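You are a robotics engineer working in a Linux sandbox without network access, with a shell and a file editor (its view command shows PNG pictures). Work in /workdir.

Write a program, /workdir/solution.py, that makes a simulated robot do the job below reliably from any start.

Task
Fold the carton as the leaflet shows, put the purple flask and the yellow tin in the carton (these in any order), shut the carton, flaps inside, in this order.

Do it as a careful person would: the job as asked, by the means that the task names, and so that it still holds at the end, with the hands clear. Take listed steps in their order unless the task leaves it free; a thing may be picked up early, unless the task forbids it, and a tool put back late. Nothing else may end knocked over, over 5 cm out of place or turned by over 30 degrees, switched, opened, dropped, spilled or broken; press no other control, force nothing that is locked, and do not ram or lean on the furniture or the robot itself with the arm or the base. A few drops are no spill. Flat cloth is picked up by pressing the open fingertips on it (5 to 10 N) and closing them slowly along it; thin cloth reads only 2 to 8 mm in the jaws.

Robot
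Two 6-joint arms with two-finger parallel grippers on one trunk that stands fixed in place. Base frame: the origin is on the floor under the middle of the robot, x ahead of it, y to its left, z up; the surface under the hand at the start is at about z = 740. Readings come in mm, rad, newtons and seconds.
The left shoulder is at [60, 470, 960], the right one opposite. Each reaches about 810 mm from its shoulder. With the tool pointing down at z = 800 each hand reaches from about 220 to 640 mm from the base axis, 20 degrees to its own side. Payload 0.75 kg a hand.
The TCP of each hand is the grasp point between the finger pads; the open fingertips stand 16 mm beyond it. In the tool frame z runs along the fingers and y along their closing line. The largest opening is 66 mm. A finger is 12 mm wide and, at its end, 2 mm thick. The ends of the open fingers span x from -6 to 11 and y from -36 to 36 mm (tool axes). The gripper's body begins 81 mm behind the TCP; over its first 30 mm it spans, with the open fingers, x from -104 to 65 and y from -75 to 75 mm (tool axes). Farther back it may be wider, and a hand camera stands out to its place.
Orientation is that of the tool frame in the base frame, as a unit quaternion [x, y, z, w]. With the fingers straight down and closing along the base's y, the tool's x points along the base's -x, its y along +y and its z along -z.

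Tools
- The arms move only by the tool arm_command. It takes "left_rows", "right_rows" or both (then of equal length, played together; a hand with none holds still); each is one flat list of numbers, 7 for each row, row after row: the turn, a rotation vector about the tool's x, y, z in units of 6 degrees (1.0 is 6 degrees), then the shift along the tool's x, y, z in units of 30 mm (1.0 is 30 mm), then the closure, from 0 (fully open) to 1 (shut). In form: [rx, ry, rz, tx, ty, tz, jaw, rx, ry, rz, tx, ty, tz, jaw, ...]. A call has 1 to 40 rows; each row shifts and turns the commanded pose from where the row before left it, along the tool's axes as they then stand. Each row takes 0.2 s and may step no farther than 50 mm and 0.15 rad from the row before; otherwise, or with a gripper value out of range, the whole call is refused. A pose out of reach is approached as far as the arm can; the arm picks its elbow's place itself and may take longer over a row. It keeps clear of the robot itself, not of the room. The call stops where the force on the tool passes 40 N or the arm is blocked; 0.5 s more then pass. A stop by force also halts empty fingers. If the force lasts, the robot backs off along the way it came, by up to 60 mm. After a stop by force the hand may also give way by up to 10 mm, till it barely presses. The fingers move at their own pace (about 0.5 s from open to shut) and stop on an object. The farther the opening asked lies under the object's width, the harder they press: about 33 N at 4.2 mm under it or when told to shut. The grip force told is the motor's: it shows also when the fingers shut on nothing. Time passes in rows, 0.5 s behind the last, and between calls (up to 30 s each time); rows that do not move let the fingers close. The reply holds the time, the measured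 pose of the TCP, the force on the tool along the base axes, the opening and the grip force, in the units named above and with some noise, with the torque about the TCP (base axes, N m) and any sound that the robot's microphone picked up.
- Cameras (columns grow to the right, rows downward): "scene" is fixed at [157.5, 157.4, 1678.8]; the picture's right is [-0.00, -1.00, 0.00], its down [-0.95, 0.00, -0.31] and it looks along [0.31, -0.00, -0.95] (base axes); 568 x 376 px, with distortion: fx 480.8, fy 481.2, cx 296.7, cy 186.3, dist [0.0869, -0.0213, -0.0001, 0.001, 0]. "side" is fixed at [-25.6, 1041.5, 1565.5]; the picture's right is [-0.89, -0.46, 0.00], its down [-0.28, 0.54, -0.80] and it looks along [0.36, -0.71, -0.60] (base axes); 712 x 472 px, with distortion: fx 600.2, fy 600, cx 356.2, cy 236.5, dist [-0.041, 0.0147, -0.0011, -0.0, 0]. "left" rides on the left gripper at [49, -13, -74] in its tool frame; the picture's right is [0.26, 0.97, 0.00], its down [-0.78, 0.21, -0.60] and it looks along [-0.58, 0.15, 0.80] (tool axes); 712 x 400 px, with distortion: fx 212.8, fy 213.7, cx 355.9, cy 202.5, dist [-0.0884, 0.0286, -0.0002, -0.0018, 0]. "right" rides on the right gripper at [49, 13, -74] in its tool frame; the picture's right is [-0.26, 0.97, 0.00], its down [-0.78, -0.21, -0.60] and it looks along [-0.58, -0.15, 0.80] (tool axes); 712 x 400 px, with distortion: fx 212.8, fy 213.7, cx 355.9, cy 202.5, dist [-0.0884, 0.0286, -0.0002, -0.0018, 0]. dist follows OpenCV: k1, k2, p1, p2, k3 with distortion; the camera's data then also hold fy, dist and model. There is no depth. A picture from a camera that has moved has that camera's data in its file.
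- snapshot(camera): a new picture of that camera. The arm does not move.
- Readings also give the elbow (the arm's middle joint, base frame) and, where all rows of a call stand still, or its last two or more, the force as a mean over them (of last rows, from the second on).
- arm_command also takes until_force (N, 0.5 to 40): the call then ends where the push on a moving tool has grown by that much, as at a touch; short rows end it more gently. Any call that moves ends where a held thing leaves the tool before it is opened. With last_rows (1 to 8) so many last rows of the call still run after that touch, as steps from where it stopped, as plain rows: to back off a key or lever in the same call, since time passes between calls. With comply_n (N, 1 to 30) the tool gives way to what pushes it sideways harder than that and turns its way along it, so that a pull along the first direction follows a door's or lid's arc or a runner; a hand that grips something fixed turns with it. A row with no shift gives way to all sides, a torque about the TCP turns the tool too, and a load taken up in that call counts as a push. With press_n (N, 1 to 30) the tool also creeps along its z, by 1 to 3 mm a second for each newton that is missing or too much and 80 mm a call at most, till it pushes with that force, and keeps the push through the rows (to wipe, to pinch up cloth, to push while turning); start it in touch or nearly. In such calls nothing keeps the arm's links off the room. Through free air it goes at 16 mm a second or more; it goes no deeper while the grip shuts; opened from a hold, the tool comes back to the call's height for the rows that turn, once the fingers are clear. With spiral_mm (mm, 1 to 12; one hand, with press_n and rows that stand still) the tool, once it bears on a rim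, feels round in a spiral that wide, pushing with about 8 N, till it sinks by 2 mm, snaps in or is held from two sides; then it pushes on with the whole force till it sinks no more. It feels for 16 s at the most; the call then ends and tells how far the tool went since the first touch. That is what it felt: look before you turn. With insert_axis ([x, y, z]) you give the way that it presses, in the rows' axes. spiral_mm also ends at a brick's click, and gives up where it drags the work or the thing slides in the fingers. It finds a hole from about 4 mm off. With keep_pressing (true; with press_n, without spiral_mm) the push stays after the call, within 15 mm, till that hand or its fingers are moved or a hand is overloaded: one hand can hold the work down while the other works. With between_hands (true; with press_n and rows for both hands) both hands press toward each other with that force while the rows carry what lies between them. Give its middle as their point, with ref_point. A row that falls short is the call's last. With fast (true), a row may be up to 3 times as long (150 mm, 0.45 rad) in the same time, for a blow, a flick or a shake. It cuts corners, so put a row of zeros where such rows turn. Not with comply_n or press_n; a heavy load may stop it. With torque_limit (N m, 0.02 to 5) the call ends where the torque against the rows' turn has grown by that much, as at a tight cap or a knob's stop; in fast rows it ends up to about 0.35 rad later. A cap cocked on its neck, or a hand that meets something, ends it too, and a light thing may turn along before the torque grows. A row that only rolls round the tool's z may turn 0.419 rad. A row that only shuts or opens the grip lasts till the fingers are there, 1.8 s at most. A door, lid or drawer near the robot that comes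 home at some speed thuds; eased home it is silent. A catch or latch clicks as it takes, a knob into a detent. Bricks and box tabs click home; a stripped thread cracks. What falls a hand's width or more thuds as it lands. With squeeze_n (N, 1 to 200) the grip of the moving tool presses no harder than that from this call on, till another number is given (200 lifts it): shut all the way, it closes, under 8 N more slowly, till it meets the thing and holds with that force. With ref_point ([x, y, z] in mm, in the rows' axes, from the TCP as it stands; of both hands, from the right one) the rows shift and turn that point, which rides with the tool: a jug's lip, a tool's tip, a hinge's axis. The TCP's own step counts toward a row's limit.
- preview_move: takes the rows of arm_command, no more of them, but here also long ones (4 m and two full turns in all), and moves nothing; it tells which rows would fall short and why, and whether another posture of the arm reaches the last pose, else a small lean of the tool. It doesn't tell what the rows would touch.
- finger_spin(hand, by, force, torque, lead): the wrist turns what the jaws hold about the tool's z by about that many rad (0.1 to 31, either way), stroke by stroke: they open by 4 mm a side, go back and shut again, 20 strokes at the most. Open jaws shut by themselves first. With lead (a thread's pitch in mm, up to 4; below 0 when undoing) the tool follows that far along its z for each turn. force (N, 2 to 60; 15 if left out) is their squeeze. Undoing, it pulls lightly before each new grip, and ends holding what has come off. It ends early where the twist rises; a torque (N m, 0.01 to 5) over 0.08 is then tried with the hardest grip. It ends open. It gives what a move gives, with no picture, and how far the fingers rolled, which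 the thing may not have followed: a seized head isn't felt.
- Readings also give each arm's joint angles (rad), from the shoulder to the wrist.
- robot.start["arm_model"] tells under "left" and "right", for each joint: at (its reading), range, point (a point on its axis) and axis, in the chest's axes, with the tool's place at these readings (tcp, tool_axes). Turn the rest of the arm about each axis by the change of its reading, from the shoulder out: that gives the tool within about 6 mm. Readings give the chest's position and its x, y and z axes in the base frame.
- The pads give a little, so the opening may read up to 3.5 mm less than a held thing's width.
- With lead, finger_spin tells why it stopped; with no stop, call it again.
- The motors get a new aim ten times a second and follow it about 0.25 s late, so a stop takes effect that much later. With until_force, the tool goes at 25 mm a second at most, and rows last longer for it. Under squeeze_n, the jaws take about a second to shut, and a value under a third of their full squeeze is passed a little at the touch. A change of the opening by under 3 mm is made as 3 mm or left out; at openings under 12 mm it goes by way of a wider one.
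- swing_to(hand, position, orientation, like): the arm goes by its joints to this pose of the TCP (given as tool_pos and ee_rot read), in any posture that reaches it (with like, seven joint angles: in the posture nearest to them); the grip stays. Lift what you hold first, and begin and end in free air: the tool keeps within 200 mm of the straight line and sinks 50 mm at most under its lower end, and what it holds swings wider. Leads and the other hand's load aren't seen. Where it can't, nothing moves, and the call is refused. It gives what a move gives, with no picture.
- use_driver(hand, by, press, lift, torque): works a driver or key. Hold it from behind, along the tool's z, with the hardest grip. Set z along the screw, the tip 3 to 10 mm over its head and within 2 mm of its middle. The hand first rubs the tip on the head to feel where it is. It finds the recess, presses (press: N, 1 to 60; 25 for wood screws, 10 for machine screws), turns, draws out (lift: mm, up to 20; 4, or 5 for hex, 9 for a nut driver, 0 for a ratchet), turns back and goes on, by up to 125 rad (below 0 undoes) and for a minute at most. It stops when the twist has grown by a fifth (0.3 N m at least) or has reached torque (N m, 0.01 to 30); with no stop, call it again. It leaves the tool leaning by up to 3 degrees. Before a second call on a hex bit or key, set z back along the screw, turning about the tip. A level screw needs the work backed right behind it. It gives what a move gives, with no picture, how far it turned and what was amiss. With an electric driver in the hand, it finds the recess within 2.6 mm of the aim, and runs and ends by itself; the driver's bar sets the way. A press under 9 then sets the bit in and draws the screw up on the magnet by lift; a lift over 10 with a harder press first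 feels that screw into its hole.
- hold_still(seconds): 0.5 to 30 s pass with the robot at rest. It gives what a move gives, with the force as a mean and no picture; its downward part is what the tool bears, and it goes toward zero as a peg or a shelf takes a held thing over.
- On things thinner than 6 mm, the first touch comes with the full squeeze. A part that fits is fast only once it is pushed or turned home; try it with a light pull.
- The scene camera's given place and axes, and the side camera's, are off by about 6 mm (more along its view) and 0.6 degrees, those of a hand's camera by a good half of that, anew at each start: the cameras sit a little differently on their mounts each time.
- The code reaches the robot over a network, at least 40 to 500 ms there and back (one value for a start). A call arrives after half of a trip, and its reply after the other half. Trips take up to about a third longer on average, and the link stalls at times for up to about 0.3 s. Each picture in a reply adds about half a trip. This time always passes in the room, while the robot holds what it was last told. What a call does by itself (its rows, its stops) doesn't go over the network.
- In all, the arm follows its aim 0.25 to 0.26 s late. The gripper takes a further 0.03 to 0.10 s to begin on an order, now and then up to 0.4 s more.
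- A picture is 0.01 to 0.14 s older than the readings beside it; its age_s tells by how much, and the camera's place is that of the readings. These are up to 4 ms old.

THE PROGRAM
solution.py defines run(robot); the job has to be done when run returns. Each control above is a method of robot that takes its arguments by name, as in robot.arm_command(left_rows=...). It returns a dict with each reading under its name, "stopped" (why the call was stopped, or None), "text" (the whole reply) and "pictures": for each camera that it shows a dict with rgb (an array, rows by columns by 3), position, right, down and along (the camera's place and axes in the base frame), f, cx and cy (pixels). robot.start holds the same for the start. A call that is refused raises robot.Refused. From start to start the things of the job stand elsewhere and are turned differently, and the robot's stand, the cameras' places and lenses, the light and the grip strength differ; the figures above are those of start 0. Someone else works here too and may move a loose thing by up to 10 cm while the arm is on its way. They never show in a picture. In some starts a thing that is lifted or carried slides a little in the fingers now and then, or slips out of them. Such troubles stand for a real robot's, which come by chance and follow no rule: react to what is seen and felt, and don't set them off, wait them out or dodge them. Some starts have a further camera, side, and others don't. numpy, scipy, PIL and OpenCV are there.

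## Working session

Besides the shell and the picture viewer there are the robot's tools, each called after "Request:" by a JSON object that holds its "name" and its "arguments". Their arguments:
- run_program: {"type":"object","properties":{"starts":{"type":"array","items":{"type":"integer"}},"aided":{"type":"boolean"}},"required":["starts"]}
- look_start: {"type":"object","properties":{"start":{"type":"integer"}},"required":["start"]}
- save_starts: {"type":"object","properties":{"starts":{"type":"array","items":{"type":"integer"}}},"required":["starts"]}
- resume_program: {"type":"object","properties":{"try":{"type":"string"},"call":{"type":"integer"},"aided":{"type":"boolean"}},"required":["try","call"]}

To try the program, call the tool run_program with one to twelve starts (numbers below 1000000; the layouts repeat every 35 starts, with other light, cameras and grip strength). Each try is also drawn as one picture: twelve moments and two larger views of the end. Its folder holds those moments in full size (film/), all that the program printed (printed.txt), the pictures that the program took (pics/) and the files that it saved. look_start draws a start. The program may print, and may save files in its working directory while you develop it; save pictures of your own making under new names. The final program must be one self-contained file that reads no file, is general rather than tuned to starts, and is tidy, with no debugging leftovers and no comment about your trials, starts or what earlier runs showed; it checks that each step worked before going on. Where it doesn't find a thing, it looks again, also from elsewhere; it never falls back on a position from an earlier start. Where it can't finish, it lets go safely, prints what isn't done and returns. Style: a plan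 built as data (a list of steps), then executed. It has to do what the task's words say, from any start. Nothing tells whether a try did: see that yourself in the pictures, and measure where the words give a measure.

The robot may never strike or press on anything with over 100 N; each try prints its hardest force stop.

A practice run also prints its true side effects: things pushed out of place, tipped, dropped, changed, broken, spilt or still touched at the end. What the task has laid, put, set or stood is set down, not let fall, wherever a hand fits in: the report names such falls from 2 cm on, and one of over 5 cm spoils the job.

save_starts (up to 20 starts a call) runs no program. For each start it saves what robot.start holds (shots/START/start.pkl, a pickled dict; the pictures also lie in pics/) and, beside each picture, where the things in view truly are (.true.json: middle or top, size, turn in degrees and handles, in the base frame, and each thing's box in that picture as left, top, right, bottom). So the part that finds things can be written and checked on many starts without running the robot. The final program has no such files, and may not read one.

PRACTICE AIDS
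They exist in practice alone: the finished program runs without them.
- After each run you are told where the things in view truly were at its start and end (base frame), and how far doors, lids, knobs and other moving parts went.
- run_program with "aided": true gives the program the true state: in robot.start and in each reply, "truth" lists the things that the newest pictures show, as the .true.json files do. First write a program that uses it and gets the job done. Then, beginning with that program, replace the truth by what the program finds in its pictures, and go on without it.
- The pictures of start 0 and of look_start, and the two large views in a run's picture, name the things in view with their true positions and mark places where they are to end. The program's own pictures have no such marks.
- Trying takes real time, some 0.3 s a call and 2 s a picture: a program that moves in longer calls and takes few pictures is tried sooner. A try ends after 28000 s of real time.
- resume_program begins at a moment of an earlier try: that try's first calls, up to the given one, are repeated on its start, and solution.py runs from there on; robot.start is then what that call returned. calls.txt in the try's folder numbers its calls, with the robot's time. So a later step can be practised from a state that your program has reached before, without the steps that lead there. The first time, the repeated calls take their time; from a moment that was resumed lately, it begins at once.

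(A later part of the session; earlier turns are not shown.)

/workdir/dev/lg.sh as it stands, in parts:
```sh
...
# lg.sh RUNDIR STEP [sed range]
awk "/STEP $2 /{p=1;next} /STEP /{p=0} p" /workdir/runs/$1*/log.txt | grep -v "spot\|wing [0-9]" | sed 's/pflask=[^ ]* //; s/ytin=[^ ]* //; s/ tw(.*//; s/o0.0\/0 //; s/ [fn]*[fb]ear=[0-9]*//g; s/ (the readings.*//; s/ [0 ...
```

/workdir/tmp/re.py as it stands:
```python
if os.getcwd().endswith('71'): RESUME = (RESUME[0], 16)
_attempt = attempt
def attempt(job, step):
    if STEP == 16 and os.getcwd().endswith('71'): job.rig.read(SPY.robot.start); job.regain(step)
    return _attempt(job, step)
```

```bash
cd /workdir; cut -c1-200 runs/104_start71/log.txt | sed 's/ tw(.*//; s/ (the readings.*//; s/ [fn]*[fb]ear=[0-9]*//g' | grep -v "spot scene carton" | head -75
```

```text
333 0s STEP 16 put the purple flask in the carton, beside the tin
336 1112s   r(1 4 135) e(0 0 0) F(0 0 -1) o66.0/66  carton=266,-39,741,-7,0 pflask=397,-35,753,179,0 ytin=322,-19,756,-162,0 back=17 fside=91 nwing=92 lid=-2 front=89 top=81 inner=98
338 1116s   look scene (268.0 -37.8 -5.9) err(2.0 1.2 1.1) 254/0
339 1121s   r(-0 1 138) e(-0 1 3) F(1 2 -4) o66.0/66   
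340 1121s   look right (268.5 -36.6 -6.0) err(2.5 2.4 1.0) 148/3
340 1121s   spot right yellow tin (328.5 -9.6 -6.0) err(6.5 9.4 0.0)
340 1121s   spot right purple flask NOT SEEN
342 1125s   look scene (268.0 -37.5 -5.9) err(2.0 1.5 1.1) 250/0
342 1125s   spot scene yellow tin (329.5 -17.0 0.0) err(7.5 2.0 0.0)
342 1125s   spot scene purple flask (398.5 -17.0 -180.0) err(1.3 6.0 1.0)
343 1134s   r(75 22 88) e(1 1 1) F(-0 -0 -2) o66.0/66   
344 1134s   spot right yellow tin (319.5 -10.5 0.0) err(-2.5 8.5 0.0)
345 1139s   r(47 32 13) e(-1 0 0) F(1 0 -0) o49.2/0  carton=274,-33,741,-7,0 ytin=325,-21,756,-162,0 
346 1146s   r(112 -112 11) e(2 -0 -2) F(-3 -1 2) o49.2/0  ytin=364,-176,754,138,0 
348 1153s   look scene (275.6 -32.1 -6.2) err(2.6 1.9 0.8) 255/0
348 1153s   spot scene yellow tin (370.0 -170.0 0.0) err(6.0 6.0 -0.0)
348 1153s   spot scene purple flask (398.5 -18.5 -178.0) err(1.3 4.5 3.0)
349 1162s   r(136 8 84) e(0 -1 -0) F(0 1 -0) o66.0/66   
350 1162s   spot right purple flask (399.0 -16.5 -176.0) err(1.8 6.5 5.0)
351 1166s   r(122 32 14) e(1 3 1) F(-2 -3 1) o0.0/0  pflask=413,-120,753,179,0 
351 1166s   >> Trouble with "put the purple flask in the carton, beside the tin": the purple flask is not in the fingers
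354 1170s   r(123 32 14) e(0 0 -0) F(-0 -1 1) o9.9/10   
356 1176s   look scene (275.3 -32.1 -6.1) err(2.3 1.9 0.9) 275/1
357 1181s   r(1 2 134) e(1 2 -1) F(-0 -1 -0) o66.0/66   
358 1181s   look right (276.0 -29.8 -6.2) err(3.0 4.2 0.8) 148/2
358 1181s   spot right yellow tin NOT SEEN
358 1181s   spot right purple flask NOT SEEN
360 1186s   look scene (275.2 -32.0 -6.2) err(2.2 2.0 0.8) 273/1
360 1186s   spot scene yellow tin (370.0 -170.0 0.0) err(6.0 6.0 -0.0)
360 1186s   spot scene purple flask (416.5 -104.0 -176.0) err(3.3 4.0 5.0)
361 1193s   r(150 -73 87) e(-1 -1 1) F(-0 -1 2) o66.0/66   
362 1193s   spot right purple flask (415.5 -102.0 179.0) err(2.3 6.0 0.0)
363 1197s   r(148 -52 14) e(1 2 1) F(-1 -2 -0) o41.1/0   
364 1201s   r(225 -50 15) e(-0 -2 2) F(-1 -0 -1) o41.1/0  pflask=490,-129,753,179,0 
366 1208s   look scene (274.8 -31.8 -6.2) err(1.8 2.2 0.8) 271/0
366 1208s   spot scene yellow tin (370.0 -170.0 0.0) err(6.0 6.0 -0.0)
366 1208s   spot scene purple flask (494.5 -110.0 -178.0) err(4.3 6.0 3.0)
367 1214s   l(-3 200 49) e(-3 -0 -1) F(1 1 0) o11.7/12   
368 1214s   look left (275.9 -29.9 -5.9) err(2.9 4.1 1.1) 37/0
369 1222s   l(-1 201 2) e(-1 1 -1) F(0 -1 -8) o11.7/12 r(-1 19 50) e(-1 -1 0) F(-0 -2 2) o11.7/12  carton=273,-30,763,-7,17 lid=-0 
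370 1222s   look right (275.9 -29.9 -5.9) err(2.9 0.1 1.1) None
372 1238s    carton=355,-24,741,-4,0 back=5 
373 1238s   look scene (354.4 -19.8 -2.4) err(-0.6 4.2 1.6) 351/1
374 1242s   r(0 2 136) e(0 2 1) F(-0 -1 -1) o66.0/66   
375 1242s   look right (357.5 -17.8 -2.9) err(2.5 6.2 1.1) 167/2
375 1242s   spot right yellow tin NOT SEEN
375 1242s   spot right purple flask NOT SEEN
377 1247s   spot scene yellow tin (370.0 -170.0 0.0) err(6.0 6.0 -0.0)
378 1253s   r(22 -167 87) e(1 0 0) F(0 1 -1) o66.0/66   
379 1253s   spot right yellow tin (369.0 -168.0 0.0) err(5.0 8.0 -0.0)
380 1258s   r(20 -148 14) e(1 2 1) F(-1 -2 0) o50.4/0  ytin=366,-175,753,138,0 
381 1264s   r(-28 26 16) e(-1 -1 0) F(1 1 -3) o50.4/0  ytin=329,1,756,137,0 
383 1271s   spot scene purple flask (494.5 -110.0 -178.0) err(4.3 6.0 3.0)
384 1276s   r(144 -101 87) e(1 -0 1) F(-1 -1 0) o66.0/66   
385 1276s   spot right purple flask (493.5 -108.0 -179.0) err(3.3 8.0 2.0)
386 1281s   r(141 -82 15) e(1 2 2) F(0 -0 -2) o41.1/0   
387 1286s   r(30 5 17) e(-0 -1 1) F(-0 -0 -1) o41.1/0  pflask=385,-34,756,178,0 
389 1296s   r(-3 -1 137) e(-3 -1 2) F(1 1 -0) o65.4/66  ytin=324,4,756,136,0 
390 1296s   look right (358.7 -17.0 -2.9) err(3.7 7.0 1.1) 171/0
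390 1296s   spot right yellow tin (325.7 17.5 -2.9) err(1.7 13.5 -0.0)
390 1296s   spot right purple flask (391.7 -9.5 179.1) err(6.2 11.5 1.1)
391 1301s STEP 17 shut the carton, flaps inside
392 1306s   r(85 -59 61) e(-1 1 1) F(-0 -1 1) o24.0/24   
393 1306s   look right (359.5 -14.1 -3.0) err(4.5 9.9 1.0) 79/8
394 1309s   r(80 -20 23) e(-0 -0 1) F(1 1 0) o24.0/24   
395 1313s   l(-1 286 20) e(-1 1 0) F(1 -2 -1) o0.0/0 r(81 -19 23) e(1 1 1) F(-2 -3 -4) o1.8/0  carton=355,-22,747,-4,4 pflask=386,-32,759,177,4 ytin=326,8,763,133,4 fside=88 
397 1322s   l(0 -24 111) e(0 0 1) F(-0 0 0) o0.0/0  ytin=325,6,763,134,4 back=91 lid=55 flap=52 
398 1327s   held carton=355,-24,747,-4,4
399 1329s   r(81 -18 23) e(0 2 1) F(-1 -2 2) o2.1/0  carton=356,-24,741,-3,0 pflask=385,-32,756,178,0 ytin=324,5,756,135,0 lid=53 
400 1330s   r(80 -18 23) e(-0 2 1) F(-1 -2 1) o24.0/24   
401 1338s   l(-1 16 69) e(-1 0 2) F(2 -4 -5) o0.0/0 r(-1 -120 121) e(-1 -0 1) F(2 2 -2) o63.9/64  carton=356,-21,741,-3,0 ytin=324,8,756,135,0 lid=63 
402 1338s   look right (357.5 -16.8 -2.5) err(1.5 4.2 0.5) 105/0
403 1345s   l(1 76 31) e(1 0 -1) F(-2 3 3) o0.0/0 r(-2 -92 76) e(-2 0 1) F(1 1 -3) o63.9/64  carton=356,-24,741,-3,0 pflask=385,-34,756,178,0 ytin=324,6,756,135,0 lid=70 
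404 1349s   l(2 76 31) e(2 0 -1) F(-1 -1 3) o0.0/0 r(1 -57 67) e(1 1 2) F(-1 2 -0) o40.2/39  back=88 flap=111 
405 1351s   l(2 75 31) e(2 -0 -1) F(-2 0 4) o0.0/0 r(1 -59 46) e(1 1 3) F(-0 3 -3) o40.2/39  pflask=386,-36,756,179,0 lid=79 flap=116 
```

```bash
cd /workdir; rm -rf src_105; cp -r src src_105; cat src/[1-9]_*.py > solution.py; python3 -m py_compile solution.py; python3 -m pyflakes solution.py 2>&1 | head; grep -n "#" solution.py | cut -c1-170; grep -n -i "open(\|pickle\|truth\|print(" solution.py; wc solution.py
```

```text
python3.13: No module named pyflakes
30:# ---------------------------------------------------------------- geometry
88:# ---------------------------------------------------------------- the things' shapes
93:# An upright prism, hinged on its parent at a crease through point, from which it extends along way.
184:# ---------------------------------------------------------------- pictures
411:# ---------------------------------------------------------------- the arms
420:# Per joint: stiffness (N m/rad), sag under the arm's weight (rad/N m), the friction's dead band (rad, and rad/N m),
421:# the give that the readings miss (rad/N m) and the load's share in turning the friction round.
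663:# ---------------------------------------------------------------- keeping track of things
668:# One picture of the flat blank: the joints, and the camera's pose in the carton's frame with its covariance.
819:# ---------------------------------------------------------------- what the hands can do
1055:# ---------------------------------------------------------------- the job
1057:# Where the carton may lie for some steps: how near to the robot, the areas that must be free (X from and to, Y from and
1058:# to), and where wrists pass (the arm's side, 0 for the nearer one; X; Y; most and least distance from its shoulder).
1077:# Poses for calibration, by the left arm: the fingertips' place from the blank's middle, the lean, the camera's side.
1620:# ---------------------------------------------------------------- the plan
1622:# The carton is slid to a step's station before its action, and the outcome is looked at after it.
1623:# States are the sets of angles to which the carton may spring if the action is broken off; the last is the wanted one.
1626:# The least angles at which creases must rest, and from where they are seen: over a spot, the camera on a side.
1670:            print(f'Trouble with "{step.name}": {trouble}')
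1679:            print('Not done:', '; '.join(step.name for step in PLAN[done:]))
1681:    print('The carton is folded, filled and shut.')
 1681 10380 81511 solution.py
```

Request:
{"name": "run_program", "arguments": {"starts": [20,21,22,23,24,25,26,27,28,29], "aided": false}}

```text
start 20: the program ran to its end; ended at 1232 s after 392 calls; force stops 0; side effects: none; picture: runs/105_start20/film.png
truly, at the start (base frame, mm): carton middle [393.0, -2.0, 741.0], turned -12.0 degrees; purple flask middle [608.0, 197.0, 753.0], turned 13.0 degrees; carton inside top [394.0, -1.0, 743.0], turned -12.0 degrees; yellow tin middle [535.0, -79.0, 753.0], turned -8.0 degrees; carton inner wall middle [365.0, -137.0, 741.0], turned to 0.0 degrees (shut 90.0, open 0.0); carton wall top middle [369.0, -115.0, 741.0], turned to 0.0 degrees (shut 90.0, open 0.0); carton front wall middle [374.0, -94.0, 741.0], turned to -0.0 degrees (shut 90.0, open 0.0); carton right front ear middle [472.0, -115.0, 741.0], turned to 0.0 degrees (shut 90.0, open 0.0); battery cell middle [450.0, -272.0, 752.0], turned -90.0 degrees; large gear middle [325.0, -265.0, 752.0], turned 90.0 degrees; carton left front ear middle [276.0, -74.0, 741.0], turned to 0.0 degrees (shut 90.0, open 0.0); carton right side middle [492.0, -23.0, 741.0], turned to 0.0 degrees (shut 90.0, open 0.0); carton left back ear middle [314.0, 109.0, 741.0], turned to 0.0 degrees (shut 90.0, open 0.0); carton left lid wing middle [342.0, 196.0, 741.0], turned to 0.0 degrees (shut 90.0, open 0.0); orange roller middle [422.0, -340.0, 755.0], turned 180.0 degrees; carton left side middle [295.0, 18.0, 741.0], turned to 0.0 degrees (shut 90.0, open 0.0)
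truly, at the end (base frame, mm): carton middle [367.0, -34.0, 741.0], turned 1.0 degrees; purple flask middle [399.0, -33.0, 756.0], turned 0.0 degrees; carton inside top [367.0, -33.0, 743.0], turned 1.0 degrees; yellow tin middle [337.0, -7.0, 756.0], turned 82.0 degrees; brass pinion middle [325.0, -410.0, 750.0], turned 90.0 degrees; speed knob middle [325.0, -575.0, 750.0], turned 90.0 degrees; blue gear middle [325.0, -345.0, 750.0], turned 90.0 degrees; orange roller middle [422.0, -340.0, 755.0], turned 180.0 degrees; turntable base middle [489.0, -495.0, 764.0], turned -90.0 degrees; orange roller middle [476.0, -340.0, 755.0], turned 0.0 degrees; large gear middle [325.0, -265.0, 752.0], turned 90.0 degrees; battery cell middle [450.0, -272.0, 752.0], turned -90.0 degrees; orange roller middle [534.0, -340.0, 755.0], turned 180.0 degrees; parts board middle [505.0, -300.0, 743.0], turned -90.0 degrees; purple t-shirt middle [484.0, 709.0, 758.0], its own corners (two of the hem, then the upper outer ends) [[267.0, 823.0, 742.0], [317.0, 527.0, 742.0], [582.0, 464.0, 743.0], [599.0, 853.0, 748.0]], the middle of its top edge [651.0, 717.0, 747.0], 34% lying open; orange roller middle [590.0, -340.0, 755.0], turned 180.0 degrees
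truly, parts that move: carton inner wall turns from 90 (shut) to 0 (open) degrees: 0 at the start, -1.2 to 109.4 on the way, 97.2 at the end; carton wall top turns from 90 (shut) to 0 (open) degrees: 0 at the start, -0.2 to 106.7 on the way, 82.1 at the end; carton front wall turns from 90 (shut) to 0 (open) degrees: -0 at the start, -0.1 to 91.5 on the way, 89.3 at the end; carton right front ear turns from 90 (shut) to 0 (open) degrees: 0 at the start, -12.6 to 151.1 on the way, 89.5 at the end; carton left front ear turns from 90 (shut) to 0 (open) degrees: 0 at the start, -12.1 to 153.8 on the way, 89.5 at the end; carton right side turns from 90 (shut) to 0 (open) degrees: 0 at the start, 0 to 140.3 on the way, 89.3 at the end; carton left back ear turns from 90 (shut) to 0 (open) degrees: 0 at the start, -12.1 to 139.9 on the way, 89.4 at the end; carton left lid wing turns from 90 (shut) to 0 (open) degrees: 0 at the start, 0 to 163.7 on the way, 95.5 at the end
Trouble with "make room for folding": the yellow tin is not in the fingers
Trouble with "fold the lid's near wing": the near wing rests at 16 degrees
The carton is folded, filled and shut.

start 21: the program ran to its end; ended at 252 s after 110 calls; force stops 0; side effects: none; picture: runs/105_start21/film.png
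truly, at the start (base frame, mm): carton middle [292.0, -5.0, 741.0], turned 27.0 degrees; purple flask middle [509.0, -1.0, 753.0], turned 18.0 degrees; carton inside top [292.0, -3.0, 743.0], turned 27.0 degrees; yellow tin middle [453.0, -151.0, 753.0], turned -66.0 degrees; carton right back ear middle [341.0, 123.0, 741.0], turned to 0.0 degrees (shut 90.0, open 0.0); carton right side middle [382.0, 40.0, 741.0], turned to 0.0 degrees (shut 90.0, open 0.0); carton back wall middle [251.0, 78.0, 741.0], turned to -0.0 degrees (shut 90.0, open 0.0); carton right lid wing middle [292.0, 200.0, 741.0], turned to 0.0 degrees (shut 90.0, open 0.0); carton left front ear middle [245.0, -134.0, 741.0], turned to 0.0 degrees (shut 90.0, open 0.0); carton front wall middle [334.0, -88.0, 741.0], turned to -0.0 degrees (shut 90.0, open 0.0); carton lid middle [211.0, 157.0, 741.0], turned to -0.0 degrees (shut 90.0, open 0.0); carton wall top middle [344.0, -108.0, 741.0], turned to 0.0 degrees (shut 90.0, open 0.0); carton left side middle [202.0, -50.0, 741.0], turned to 0.0 degrees (shut 90.0, open 0.0); carton inner wall middle [354.0, -128.0, 741.0], turned to 0.0 degrees (shut 90.0, open 0.0); carton right front ear middle [424.0, -44.0, 741.0], turned to 0.0 degrees (shut 90.0, open 0.0); carton left back ear middle [161.0, 33.0, 741.0], turned to 0.0 degrees (shut 90.0, open 0.0)
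truly, at the end (base frame, mm): carton middle [292.0, -5.0, 741.0], turned 27.0 degrees; purple flask middle [530.0, 90.0, 753.0], turned 0.0 degrees; carton inside top [292.0, -3.0, 743.0], turned 27.0 degrees; yellow tin middle [535.0, -189.0, 753.0], turned -66.0 degrees; orange roller middle [322.0, -390.0, 755.0], turned 180.0 degrees; orange roller middle [376.0, -390.0, 755.0], turned 0.0 degrees; turntable base middle [389.0, -545.0, 764.0], turned -90.0 degrees; brass pinion middle [225.0, -460.0, 750.0], turned 90.0 degrees; orange roller middle [434.0, -390.0, 755.0], turned 180.0 degrees; blue gear middle [225.0, -395.0, 750.0], turned 90.0 degrees; battery cell middle [350.0, -322.0, 752.0], turned -90.0 degrees; parts board middle [405.0, -350.0, 743.0], turned -90.0 degrees; orange roller middle [490.0, -390.0, 755.0], turned 180.0 degrees; purple t-shirt middle [384.0, 659.0, 758.0], its own corners (two of the hem, then the upper outer ends) [[167.0, 773.0, 742.0], [217.0, 477.0, 742.0], [482.0, 414.0, 743.0], [499.0, 803.0, 748.0]], the middle of its top edge [551.0, 667.0, 747.0], 34% lying open; speed knob middle [225.0, -625.0, 750.0], turned 90.0 degrees; large gear middle [225.0, -315.0, 752.0], turned 90.0 degrees
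truly, parts that move: carton right back ear turns from 90 (shut) to 0 (open) degrees: 0 at the start, 0 to 0 on the way, 0 at the end; carton right side turns from 90 (shut) to 0 (open) degrees: 0 at the start, 0 to 0 on the way, 0 at the end; carton back wall turns from 90 (shut) to 0 (open) degrees: -0 at the start, -0 to -0 on the way, -0 at the end; carton right lid wing turns from 90 (shut) to 0 (open) degrees: 0 at the start, 0 to 0 on the way, 0 at the end; carton left front ear turns from 90 (shut) to 0 (open) degrees: 0 at the start, 0 to 0 on the way, 0 at the end; carton front wall turns from 90 (shut) to 0 (open) degrees: -0 at the start, -0 to -0 on the way, -0 at the end; carton lid turns from 90 (shut) to 0 (open) degrees: -0 at the start, -0 to -0 on the way, -0 at the end; carton wall top turns from 90 (shut) to 0 (open) degrees: 0 at the start, 0 to 0 on the way, 0 at the end
Trouble with "fold up the far side": a move went out of reach
Trouble with "fold up the far side": a move went out of reach
Trouble with "fold up the far side": a move went out of reach
Trouble with "fold up the far side": a move went out of reach
Trouble with "fold up the far side": a move went out of reach
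Not done: fold up the far side; fold up the near side; turn in the back ears; turn in the front ears; bend the inner wall; raise the front wall and roll it over the ears; lock the tabs; make room for the lid; fold the lid's far wing; fold the lid's near wing; fold the lid's flap; loosen the back crease; put the yellow tin in the carton; put the purple flask in the carton, beside the tin; shut the carton, flaps inside

start 22: the program ran to its end; ended at 1156 s after 369 calls; force stops 1, the hardest at 48 N; side effects: none; picture: runs/105_start22/film.png
truly, at the start (base frame, mm): carton middle [368.0, 192.0, 741.0], turned -8.0 degrees; purple flask middle [559.0, 49.0, 753.0], turned 135.0 degrees; carton inside top [368.0, 193.0, 743.0], turned -8.0 degrees; yellow tin middle [558.0, 272.0, 753.0], turned -43.0 degrees; turntable platter middle [440.0, -630.0, 756.0], turned 90.0 degrees; carton lid middle [393.0, 371.0, 741.0], turned to 0.0 degrees (shut 90.0, open 0.0); carton back wall middle [381.0, 284.0, 741.0], turned to -0.0 degrees (shut 90.0, open 0.0); carton right lid wing middle [484.0, 361.0, 741.0], turned to 0.0 degrees (shut 90.0, open 0.0); carton right back ear middle [480.0, 269.0, 741.0], turned to 0.0 degrees (shut 90.0, open 0.0); carton left lid wing middle [303.0, 386.0, 741.0], turned to 0.0 degrees (shut 90.0, open 0.0); carton lid flap middle [405.0, 454.0, 741.0], turned to 0.0 degrees (shut 90.0, open 0.0); carton left back ear middle [282.0, 297.0, 741.0], turned to 0.0 degrees (shut 90.0, open 0.0); carton right side middle [468.0, 178.0, 741.0], turned to 0.0 degrees (shut 90.0, open 0.0); speed knob middle [275.0, -475.0, 750.0], turned 90.0 degrees; carton left side middle [268.0, 205.0, 741.0], turned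 to 0.0 degrees (shut 90.0, open 0.0); turntable base middle [439.0, -395.0, 764.0], turned -90.0 degrees
truly, at the end (base frame, mm): carton middle [351.0, -6.0, 741.0], turned 2.0 degrees; purple flask middle [579.0, 53.0, 753.0], turned 58.0 degrees; carton inside top [351.0, -4.0, 743.0], turned 2.0 degrees; yellow tin middle [321.0, 27.0, 756.0], turned -43.0 degrees; carton right side middle [433.0, -3.0, 761.0], turned to 88.3 degrees (shut 90.0, open 0.0); carton right back ear middle [409.0, 67.0, 761.0], turned to 89.6 degrees (shut 90.0, open 0.0); carton right lid wing middle [419.0, 168.0, 794.0], turned to 101.1 degrees (shut 90.0, open 0.0); leaflet middle [730.0, 197.0, 873.0], turned -87.0 degrees; carton right front ear middle [412.0, -75.0, 761.0], turned to 89.5 degrees (shut 90.0, open 0.0); carton back wall middle [348.0, 86.0, 748.0], turned to 21.1 degrees (shut 90.0, open 0.0); battery cell middle [510.0, -172.0, 752.0], turned -90.0 degrees; speed knob middle [275.0, -475.0, 750.0], turned 90.0 degrees; carton lid middle [345.0, 168.0, 780.0], turned to -0.0 degrees (shut 90.0, open 0.0); carton inner wall middle [354.0, -73.0, 762.0], turned to 96.1 degrees (shut 90.0, open 0.0); carton wall top middle [354.0, -77.0, 780.0], turned to 82.7 degrees (shut 90.0, open 0.0); carton front wall middle [354.0, -80.0, 761.0], turned to 89.2 degrees (shut 90.0, open 0.0)
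truly, parts that move: carton lid turns from 90 (shut) to 0 (open) degrees: 0 at the start, -0.2 to 9.9 on the way, -0 at the end; carton back wall turns from 90 (shut) to 0 (open) degrees: -0 at the start, -0.4 to 50.7 on the way, 21.1 at the end; carton right lid wing turns from 90 (shut) to 0 (open) degrees: 0 at the start, 0 to 172 on the way, 101.1 at the end; carton right back ear turns from 90 (shut) to 0 (open) degrees: 0 at the start, -16.2 to 153.4 on the way, 89.6 at the end; carton left lid wing turns from 90 (shut) to 0 (open) degrees: 0 at the start, 0 to 159.6 on the way, 93.3 at the end; carton lid flap turns from 90 (shut) to 0 (open) degrees: 0 at the start, 0 to 97.6 on the way, 54.5 at the end; carton left back ear turns from 90 (shut) to 0 (open) degrees: 0 at the start, -17.3 to 158.5 on the way, 92 at the end; carton right side turns from 90 (shut) to 0 (open) degrees: 0 at the start, 0 to 141.8 on the way, 88.3 at the end
Trouble with "raise the front wall and roll it over the ears": a move was cut short: stopped in row 24 (left hand): the force on the tool passed its limit at 48 N (the readings are from after the stop); the commanded pose is now the measured one
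Trouble with "put the purple flask in the carton, beside the tin": a move went out of reach
Trouble with "put the purple flask in the carton, beside the tin": the left hand cannot reach [578.  63. 860.]
Trouble with "put the purple flask in the carton, beside the tin": the left hand cannot reach [578.  62. 860.]
Trouble with "put the purple flask in the carton, beside the tin": the left hand cannot reach [578.  62. 860.]
Trouble with "put the purple flask in the carton, beside the tin": the left hand cannot reach [578.  62. 860.]
Trouble with "let go": the left hand cannot reach [578.  61. 860.]
Trouble with "let go": the left hand cannot reach [578.  61. 860.]
Trouble with "let go": the left hand cannot reach [578.  61. 860.]
Trouble with "let go": the left hand cannot reach [578.  61. 860.]
Trouble with "let go": the left hand cannot reach [579.  61. 860.]
Not done: put the purple flask in the carton, beside the tin; shut the carton, flaps inside

start 23: the program ran to its end; ended at 1342 s after 397 calls; force stops 0; side effects: none; picture: runs/105_start23/film.png
truly, at the start (base frame, mm): carton middle [418.0, 136.0, 741.0], turned 33.0 degrees; purple flask middle [586.0, 215.0, 753.0], turned 23.0 degrees; carton inside top [417.0, 138.0, 743.0], turned 33.0 degrees; yellow tin middle [537.0, -52.0, 753.0], turned -170.0 degrees; turntable platter middle [490.0, -680.0, 756.0], turned 90.0 degrees; carton right lid wing middle [396.0, 340.0, 741.0], turned to 0.0 degrees (shut 90.0, open 0.0); speed knob middle [325.0, -525.0, 750.0], turned 90.0 degrees; carton right back ear middle [453.0, 268.0, 741.0], turned to 0.0 degrees (shut 90.0, open 0.0); carton lid middle [321.0, 289.0, 741.0], turned to -0.0 degrees (shut 90.0, open 0.0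); carton lid flap middle [276.0, 360.0, 741.0], turned to 0.0 degrees (shut 90.0, open 0.0); carton back wall middle [368.0, 215.0, 741.0], turned to -0.0 degrees (shut 90.0, open 0.0); carton right side middle [503.0, 191.0, 741.0], turned to 0.0 degrees (shut 90.0, open 0.0); turntable base middle [489.0, -445.0, 764.0], turned -90.0 degrees; snow screen middle [372.0, -905.0, 751.0], turned -90.0 degrees; carton left lid wing middle [242.0, 242.0, 741.0], turned to 0.0 degrees (shut 90.0, open 0.0); carton left back ear middle [284.0, 160.0, 741.0], turned to 0.0 degrees (shut 90.0, open 0.0)
truly, at the end (base frame, mm): carton middle [360.0, -32.0, 741.0], turned 0.0 degrees; purple flask middle [403.0, -25.0, 756.0], turned -9.0 degrees; carton inside top [360.0, -31.0, 743.0], turned 0.0 degrees; yellow tin middle [332.0, -3.0, 756.0], turned 170.0 degrees; speed knob middle [325.0, -525.0, 750.0], turned 90.0 degrees; brass pinion middle [325.0, -360.0, 750.0], turned 90.0 degrees; turntable base middle [489.0, -445.0, 764.0], turned -90.0 degrees; blue gear middle [325.0, -295.0, 750.0], turned 90.0 degrees; orange roller middle [422.0, -290.0, 755.0], turned 180.0 degrees; orange roller middle [476.0, -290.0, 755.0], turned 0.0 degrees; large gear middle [325.0, -215.0, 752.0], turned 90.0 degrees; turntable platter middle [490.0, -680.0, 756.0], turned 90.0 degrees; orange roller middle [534.0, -290.0, 755.0], turned 180.0 degrees; battery cell middle [450.0, -222.0, 752.0], turned -90.0 degrees; parts board middle [505.0, -250.0, 743.0], turned -90.0 degrees; orange roller middle [590.0, -290.0, 755.0], turned 180.0 degrees
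truly, parts that move: carton right lid wing turns from 90 (shut) to 0 (open) degrees: 0 at the start, 0 to 172 on the way, 101.1 at the end; carton right back ear turns from 90 (shut) to 0 (open) degrees: 0 at the start, -20.6 to 150.1 on the way, 91.4 at the end; carton lid turns from 90 (shut) to 0 (open) degrees: -0 at the start, -0.7 to 94.6 on the way, 94.6 at the end; carton lid flap turns from 90 (shut) to 0 (open) degrees: 0 at the start, 0 to 116.1 on the way, 85.1 at the end; carton back wall turns from 90 (shut) to 0 (open) degrees: -0 at the start, -0.5 to 90.7 on the way, 88.1 at the end; carton right side turns from 90 (shut) to 0 (open) degrees: 0 at the start, 0 to 143.4 on the way, 89.5 at the end; carton left lid wing turns from 90 (shut) to 0 (open) degrees: 0 at the start, 0 to 169.8 on the way, 99.4 at the end; carton left back ear turns from 90 (shut) to 0 (open) degrees: 0 at the start, -22.4 to 155.8 on the way, 89.4 at the end
Trouble with "put the purple flask in the carton, beside the tin": not in place on the floor of the carton: yellow tin
Trouble with "put the purple flask in the carton, beside the tin": not in place on the floor of the carton: yellow tin
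The carton is folded, filled and shut.

start 24: the program ran to its end; ended at 1119 s after 339 calls; force stops 0; side effects: none; picture: runs/105_start24/film.png
truly, at the start (base frame, mm): carton middle [319.0, -35.0, 741.0], turned -18.0 degrees; purple flask middle [546.0, 143.0, 753.0], turned 16.0 degrees; carton inside top [319.0, -33.0, 743.0], turned -18.0 degrees; yellow tin middle [472.0, -111.0, 753.0], turned -123.0 degrees; carton right front ear middle [384.0, -156.0, 741.0], turned to 0.0 degrees (shut 90.0, open 0.0); carton right side middle [414.0, -67.0, 741.0], turned to 0.0 degrees (shut 90.0, open 0.0); carton front wall middle [289.0, -123.0, 741.0], turned to -0.0 degrees (shut 90.0, open 0.0); carton wall top middle [282.0, -145.0, 741.0], turned to 0.0 degrees (shut 90.0, open 0.0); carton inner wall middle [275.0, -166.0, 741.0], turned to 0.0 degrees (shut 90.0, open 0.0); carton right back ear middle [443.0, 21.0, 741.0], turned to 0.0 degrees (shut 90.0, open 0.0); carton left front ear middle [194.0, -93.0, 741.0], turned to 0.0 degrees (shut 90.0, open 0.0); battery cell middle [350.0, -372.0, 752.0], turned -90.0 degrees; carton back wall middle [348.0, 54.0, 741.0], turned to -0.0 degrees (shut 90.0, open 0.0); battery cell middle [460.0, -372.0, 752.0], turned -90.0 degrees; carton left back ear middle [252.0, 84.0, 741.0], turned to 0.0 degrees (shut 90.0, open 0.0); carton left side middle [223.0, -3.0, 741.0], turned to 0.0 degrees (shut 90.0, open 0.0)
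truly, at the end (base frame, mm): carton middle [368.0, -42.0, 741.0], turned 0.0 degrees; purple flask middle [402.0, -38.0, 756.0], turned -1.0 degrees; carton inside top [368.0, -40.0, 743.0], turned 0.0 degrees; yellow tin middle [340.0, -15.0, 756.0], turned -125.0 degrees; orange roller middle [322.0, -440.0, 755.0], turned 180.0 degrees; orange roller middle [376.0, -440.0, 755.0], turned 0.0 degrees; orange roller middle [434.0, -440.0, 755.0], turned 180.0 degrees; battery cell middle [350.0, -372.0, 752.0], turned -90.0 degrees; blue gear middle [225.0, -445.0, 750.0], turned 90.0 degrees; brass pinion middle [225.0, -510.0, 750.0], turned 90.0 degrees; parts board middle [405.0, -400.0, 743.0], turned -90.0 degrees; turntable base middle [389.0, -595.0, 764.0], turned -90.0 degrees; purple t-shirt middle [384.0, 609.0, 758.0], its own corners (two of the hem, then the upper outer ends) [[167.0, 723.0, 742.0], [217.0, 427.0, 742.0], [482.0, 364.0, 743.0], [499.0, 753.0, 748.0]], the middle of its top edge [551.0, 617.0, 747.0], 34% lying open; orange roller middle [490.0, -440.0, 755.0], turned 180.0 degrees; large gear middle [225.0, -365.0, 752.0], turned 90.0 degrees; battery cell middle [460.0, -372.0, 752.0], turned -90.0 degrees
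truly, parts that move: carton right front ear turns from 90 (shut) to 0 (open) degrees: 0 at the start, -19 to 150 on the way, 89.5 at the end; carton right side turns from 90 (shut) to 0 (open) degrees: 0 at the start, 0 to 142.8 on the way, 89.6 at the end; carton front wall turns from 90 (shut) to 0 (open) degrees: -0 at the start, -0.1 to 91.3 on the way, 89.2 at the end; carton wall top turns from 90 (shut) to 0 (open) degrees: 0 at the start, -0.2 to 114.1 on the way, 85.1 at the end; carton inner wall turns from 90 (shut) to 0 (open) degrees: 0 at the start, -1 to 106.9 on the way, 93.8 at the end; carton right back ear turns from 90 (shut) to 0 (open) degrees: 0 at the start, -19 to 152.5 on the way, 90.7 at the end; carton left front ear turns from 90 (shut) to 0 (open) degrees: 0 at the start, -15.1 to 151 on the way, 89.5 at the end; carton back wall turns from 90 (shut) to 0 (open) degrees: -0 at the start, -0.5 to 90.7 on the way, 87 at the end
The carton is folded, filled and shut.

start 25: the program ran to its end; ended at 1141 s after 349 calls; force stops 0; side effects: none; picture: runs/105_start25/film.png
truly, at the start (base frame, mm): carton middle [305.0, -83.0, 741.0], turned -6.0 degrees; purple flask middle [501.0, 0.0, 753.0], turned -1.0 degrees; carton inside top [305.0, -81.0, 743.0], turned -6.0 degrees; yellow tin middle [479.0, -97.0, 753.0], turned 76.0 degrees; carton lid middle [323.0, 97.0, 741.0], turned to 0.0 degrees (shut 90.0, open 0.0); carton right lid wing middle [414.0, 91.0, 741.0], turned to 0.0 degrees (shut 90.0, open 0.0); carton lid flap middle [331.0, 180.0, 741.0], turned to 0.0 degrees (shut 90.0, open 0.0); carton back wall middle [314.0, 10.0, 741.0], turned to -0.0 degrees (shut 90.0, open 0.0); carton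 left lid wing middle [232.0, 109.0, 741.0], turned to 0.0 degrees (shut 90.0, open 0.0); carton right back ear middle [414.0, -1.0, 741.0], turned to 0.0 degrees (shut 90.0, open 0.0); carton left back ear middle [214.0, 19.0, 741.0], turned to 0.0 degrees (shut 90.0, open 0.0); carton right front ear middle [395.0, -187.0, 741.0], turned to 0.0 degrees (shut 90.0, open 0.0); carton wall top middle [293.0, -198.0, 741.0], turned to 0.0 degrees (shut 90.0, open 0.0); carton front wall middle [295.0, -176.0, 741.0], turned to -0.0 degrees (shut 90.0, open 0.0); carton inner wall middle [291.0, -220.0, 741.0], turned to 0.0 degrees (shut 90.0, open 0.0); carton right side middle [405.0, -93.0, 741.0], turned to 0.0 degrees (shut 90.0, open 0.0)
truly, at the end (base frame, mm): carton middle [352.0, -26.0, 741.0], turned 0.0 degrees; purple flask middle [381.0, -23.0, 756.0], turned 0.0 degrees; carton inside top [352.0, -24.0, 743.0], turned 0.0 degrees; yellow tin middle [322.0, 0.0, 756.0], turned 79.0 degrees; orange roller middle [322.0, -440.0, 755.0], turned 180.0 degrees; orange roller middle [376.0, -440.0, 755.0], turned 0.0 degrees; battery cell middle [350.0, -372.0, 752.0], turned -90.0 degrees; orange roller middle [434.0, -440.0, 755.0], turned 180.0 degrees; blue gear middle [225.0, -445.0, 750.0], turned 90.0 degrees; parts board middle [405.0, -400.0, 743.0], turned -90.0 degrees; brass pinion middle [225.0, -510.0, 750.0], turned 90.0 degrees; purple t-shirt middle [384.0, 609.0, 758.0], its own corners (two of the hem, then the upper outer ends) [[167.0, 723.0, 742.0], [217.0, 427.0, 742.0], [482.0, 364.0, 743.0], [499.0, 753.0, 748.0]], the middle of its top edge [551.0, 617.0, 747.0], 34% lying open; turntable base middle [389.0, -595.0, 764.0], turned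 -90.0 degrees; large gear middle [225.0, -365.0, 752.0], turned 90.0 degrees; orange roller middle [490.0, -440.0, 755.0], turned 180.0 degrees; battery cell middle [460.0, -372.0, 752.0], turned -90.0 degrees
truly, parts that move: carton lid turns from 90 (shut) to 0 (open) degrees: 0 at the start, -0.4 to 92.6 on the way, 92.6 at the end; carton right lid wing turns from 90 (shut) to 0 (open) degrees: 0 at the start, 0 to 172 on the way, 100.8 at the end; carton lid flap turns from 90 (shut) to 0 (open) degrees: 0 at the start, 0 to 110.6 on the way, 86.8 at the end; carton back wall turns from 90 (shut) to 0 (open) degrees: -0 at the start, -0.4 to 90.7 on the way, 89.6 at the end; carton left lid wing turns from 90 (shut) to 0 (open) degrees: 0 at the start, 0 to 164.9 on the way, 96.5 at the end; carton right back ear turns from 90 (shut) to 0 (open) degrees: 0 at the start, -20.1 to 151.4 on the way, 89.5 at the end; carton left back ear turns from 90 (shut) to 0 (open) degrees: 0 at the start, -20.5 to 136.7 on the way, 89.5 at the end; carton right front ear turns from 90 (shut) to 0 (open) degrees: 0 at the start, -20.1 to 148.4 on the way, 89.5 at the end
The carton is folded, filled and shut.

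start 26: the program ran to its end; ended at 333 s after 139 calls; force stops 0; side effects: none; picture: runs/105_start26/film.png
truly, at the start (base frame, mm): carton middle [356.0, 122.0, 741.0], turned -35.0 degrees; purple flask middle [557.0, 158.0, 753.0], turned 118.0 degrees; carton inside top [357.0, 124.0, 743.0], turned -35.0 degrees; yellow tin middle [493.0, -105.0, 753.0], turned 71.0 degrees; carton left back ear middle [328.0, 256.0, 741.0], turned to 0.0 degrees (shut 90.0, open 0.0); carton left lid wing middle [388.0, 325.0, 741.0], turned to 0.0 degrees (shut 90.0, open 0.0); carton back wall middle [410.0, 198.0, 741.0], turned to -0.0 degrees (shut 90.0, open 0.0); carton lid middle [461.0, 270.0, 741.0], turned to 0.0 degrees (shut 90.0, open 0.0); carton right front ear middle [383.0, -13.0, 741.0], turned to 0.0 degrees (shut 90.0, open 0.0); carton left side middle [274.0, 180.0, 741.0], turned to 0.0 degrees (shut 90.0, open 0.0); carton inner wall middle [276.0, 10.0, 741.0], turned to 0.0 degrees (shut 90.0, open 0.0); carton wall top middle [289.0, 28.0, 741.0], turned to 0.0 degrees (shut 90.0, open 0.0); carton lid flap middle [509.0, 338.0, 741.0], turned to 0.0 degrees (shut 90.0, open 0.0); carton front wall middle [302.0, 46.0, 741.0], turned to -0.0 degrees (shut 90.0, open 0.0); carton right lid wing middle [536.0, 219.0, 741.0], turned to 0.0 degrees (shut 90.0, open 0.0); carton right back ear middle [491.0, 139.0, 741.0], turned to 0.0 degrees (shut 90.0, open 0.0)
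truly, at the end (base frame, mm): carton middle [356.0, 122.0, 741.0], turned -35.0 degrees; purple flask middle [608.0, 348.0, 753.0], turned 0.0 degrees; carton inside top [357.0, 124.0, 743.0], turned -35.0 degrees; yellow tin middle [528.0, -126.0, 753.0], turned 71.0 degrees; brass pinion middle [275.0, -410.0, 750.0], turned 90.0 degrees; turntable base middle [439.0, -495.0, 764.0], turned -90.0 degrees; speed knob middle [275.0, -575.0, 750.0], turned 90.0 degrees; orange roller middle [372.0, -340.0, 755.0], turned -180.0 degrees; blue gear middle [275.0, -345.0, 750.0], turned 90.0 degrees; orange roller middle [426.0, -340.0, 755.0], turned 0.0 degrees; carton left lid wing middle [388.0, 325.0, 741.0], turned to 0.0 degrees (shut 90.0, open 0.0); orange roller middle [484.0, -340.0, 755.0], turned -180.0 degrees; battery cell middle [401.0, -272.0, 752.0], turned -90.0 degrees; parts board middle [455.0, -300.0, 743.0], turned -90.0 degrees; large gear middle [275.0, -265.0, 752.0], turned 90.0 degrees; carton left back ear middle [328.0, 256.0, 741.0], turned to 0.0 degrees (shut 90.0, open 0.0)
truly, parts that move: carton left back ear turns from 90 (shut) to 0 (open) degrees: 0 at the start, 0 to 0 on the way, 0 at the end; carton left lid wing turns from 90 (shut) to 0 (open) degrees: 0 at the start, 0 to 0 on the way, 0 at the end; carton back wall turns from 90 (shut) to 0 (open) degrees: -0 at the start, -0 to -0 on the way, -0 at the end; carton lid turns from 90 (shut) to 0 (open) degrees: 0 at the start, 0 to 0 on the way, 0 at the end; carton right front ear turns from 90 (shut) to 0 (open) degrees: 0 at the start, 0 to 0 on the way, 0 at the end; carton left side turns from 90 (shut) to 0 (open) degrees: 0 at the start, 0 to 0 on the way, 0 at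 the end; carton inner wall turns from 90 (shut) to 0 (open) degrees: 0 at the start, 0 to 0 on the way, 0 at the end; carton wall top turns from 90 (shut) to 0 (open) degrees: 0 at the start, 0 to 0 on the way, 0 at the end
Trouble with "make room for folding": the purple flask is not to be seen
Trouble with "make room for folding": the purple flask is not to be seen
Trouble with "make room for folding": the purple flask is not to be seen
Trouble with "make room for folding": the purple flask is not to be seen
Trouble with "make room for folding": the purple flask is not to be seen
Not done: make room for folding; fold up the far side; fold up the near side; turn in the back ears; turn in the front ears; bend the inner wall; raise the front wall and roll it over the ears; lock the tabs; make room for the lid; fold the lid's far wing; fold the lid's near wing; fold the lid's flap; loosen the back crease; put the yellow tin in the carton; put the purple flask in the carton, beside the tin; shut the carton, flaps inside

start 27: the program ran to its end; ended at 1137 s after 340 calls; force stops 0; side effects: none; picture: runs/105_start27/film.png
truly, at the start (base frame, mm): carton middle [398.0, -33.0, 741.0], turned -11.0 degrees; purple flask middle [621.0, 75.0, 753.0], turned 161.0 degrees; carton inside top [398.0, -32.0, 743.0], turned -11.0 degrees; yellow tin middle [597.0, -105.0, 753.0], turned -85.0 degrees; carton inner wall middle [371.0, -168.0, 741.0], turned to 0.0 degrees (shut 90.0, open 0.0); carton wall top middle [375.0, -147.0, 741.0], turned to 0.0 degrees (shut 90.0, open 0.0); carton front wall middle [380.0, -125.0, 741.0], turned to -0.0 degrees (shut 90.0, open 0.0); carton right front ear middle [478.0, -145.0, 741.0], turned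 to 0.0 degrees (shut 90.0, open 0.0); carton left front ear middle [281.0, -106.0, 741.0], turned to 0.0 degrees (shut 90.0, open 0.0); large gear middle [325.0, -315.0, 752.0], turned 90.0 degrees; battery cell middle [450.0, -322.0, 752.0], turned -90.0 degrees; carton right side middle [497.0, -53.0, 741.0], turned to 0.0 degrees (shut 90.0, open 0.0); carton left side middle [299.0, -14.0, 741.0], turned to 0.0 degrees (shut 90.0, open 0.0); orange roller middle [422.0, -390.0, 755.0], turned 180.0 degrees; parts board middle [505.0, -350.0, 743.0], turned -90.0 degrees; purple t-shirt middle [484.0, 659.0, 758.0], its own corners (two of the hem, then the upper outer ends) [[267.0, 773.0, 742.0], [317.0, 477.0, 742.0], [582.0, 414.0, 743.0], [599.0, 803.0, 748.0]], the middle of its top edge [651.0, 667.0, 747.0], 34% lying open
truly, at the end (base frame, mm): carton middle [358.0, -40.0, 741.0], turned 1.0 degrees; purple flask middle [621.0, 75.0, 753.0], turned 161.0 degrees; carton inside top [358.0, -38.0, 743.0], turned 1.0 degrees; yellow tin middle [329.0, -13.0, 756.0], turned -55.0 degrees; brass pinion middle [325.0, -460.0, 750.0], turned 90.0 degrees; blue gear middle [325.0, -395.0, 750.0], turned 90.0 degrees; orange roller middle [422.0, -390.0, 755.0], turned 180.0 degrees; orange roller middle [476.0, -390.0, 755.0], turned 0.0 degrees; speed knob middle [325.0, -625.0, 750.0], turned 90.0 degrees; large gear middle [325.0, -315.0, 752.0], turned 90.0 degrees; turntable base middle [489.0, -545.0, 764.0], turned -90.0 degrees; battery cell middle [450.0, -322.0, 752.0], turned -90.0 degrees; orange roller middle [534.0, -390.0, 755.0], turned 180.0 degrees; carton lid flap middle [353.0, 203.0, 819.0], turned to 50.4 degrees (shut 90.0, open 0.0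); parts board middle [505.0, -350.0, 743.0], turned -90.0 degrees; purple t-shirt middle [484.0, 659.0, 758.0], its own corners (two of the hem, then the upper outer ends) [[267.0, 773.0, 742.0], [317.0, 477.0, 742.0], [582.0, 414.0, 743.0], [599.0, 803.0, 748.0]], the middle of its top edge [651.0, 667.0, 747.0], 34% lying open
truly, parts that move: carton inner wall turns from 90 (shut) to 0 (open) degrees: 0 at the start, -0.9 to 97.6 on the way, 93.9 at the end; carton wall top turns from 90 (shut) to 0 (open) degrees: 0 at the start, -0.1 to 112.3 on the way, 85 at the end; carton front wall turns from 90 (shut) to 0 (open) degrees: -0 at the start, -0.1 to 91 on the way, 89.2 at the end; carton right front ear turns from 90 (shut) to 0 (open) degrees: 0 at the start, -19.6 to 150.5 on the way, 89.5 at the end; carton left front ear turns from 90 (shut) to 0 (open) degrees: 0 at the start, -21.2 to 154.7 on the way, 89.8 at the end; carton right side turns from 90 (shut) to 0 (open) degrees: 0 at the start, 0 to 143 on the way, 88.5 at the end; carton left side turns from 90 (shut) to 0 (open) degrees: 0 at the start, 0 to 143.5 on the way, 88.3 at the end; carton back wall turns from 90 (shut) to 0 (open) degrees: -0 at the start, -0.4 to 43.5 on the way, 17.8 at the end
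Trouble with "put the purple flask in the carton, beside the tin": the purple flask is out of reach
Trouble with "put the purple flask in the carton, beside the tin": the purple flask is out of reach
Trouble with "put the purple flask in the carton, beside the tin": the purple flask is out of reach
Trouble with "put the purple flask in the carton, beside the tin": the purple flask is out of reach
Trouble with "put the purple flask in the carton, beside the tin": the purple flask is out of reach
Not done: put the purple flask in the carton, beside the tin; shut the carton, flaps inside

start 28: the program ran to its end; ended at 1285 s after 367 calls; force stops 0; side effects: none; picture: runs/105_start28/film.png
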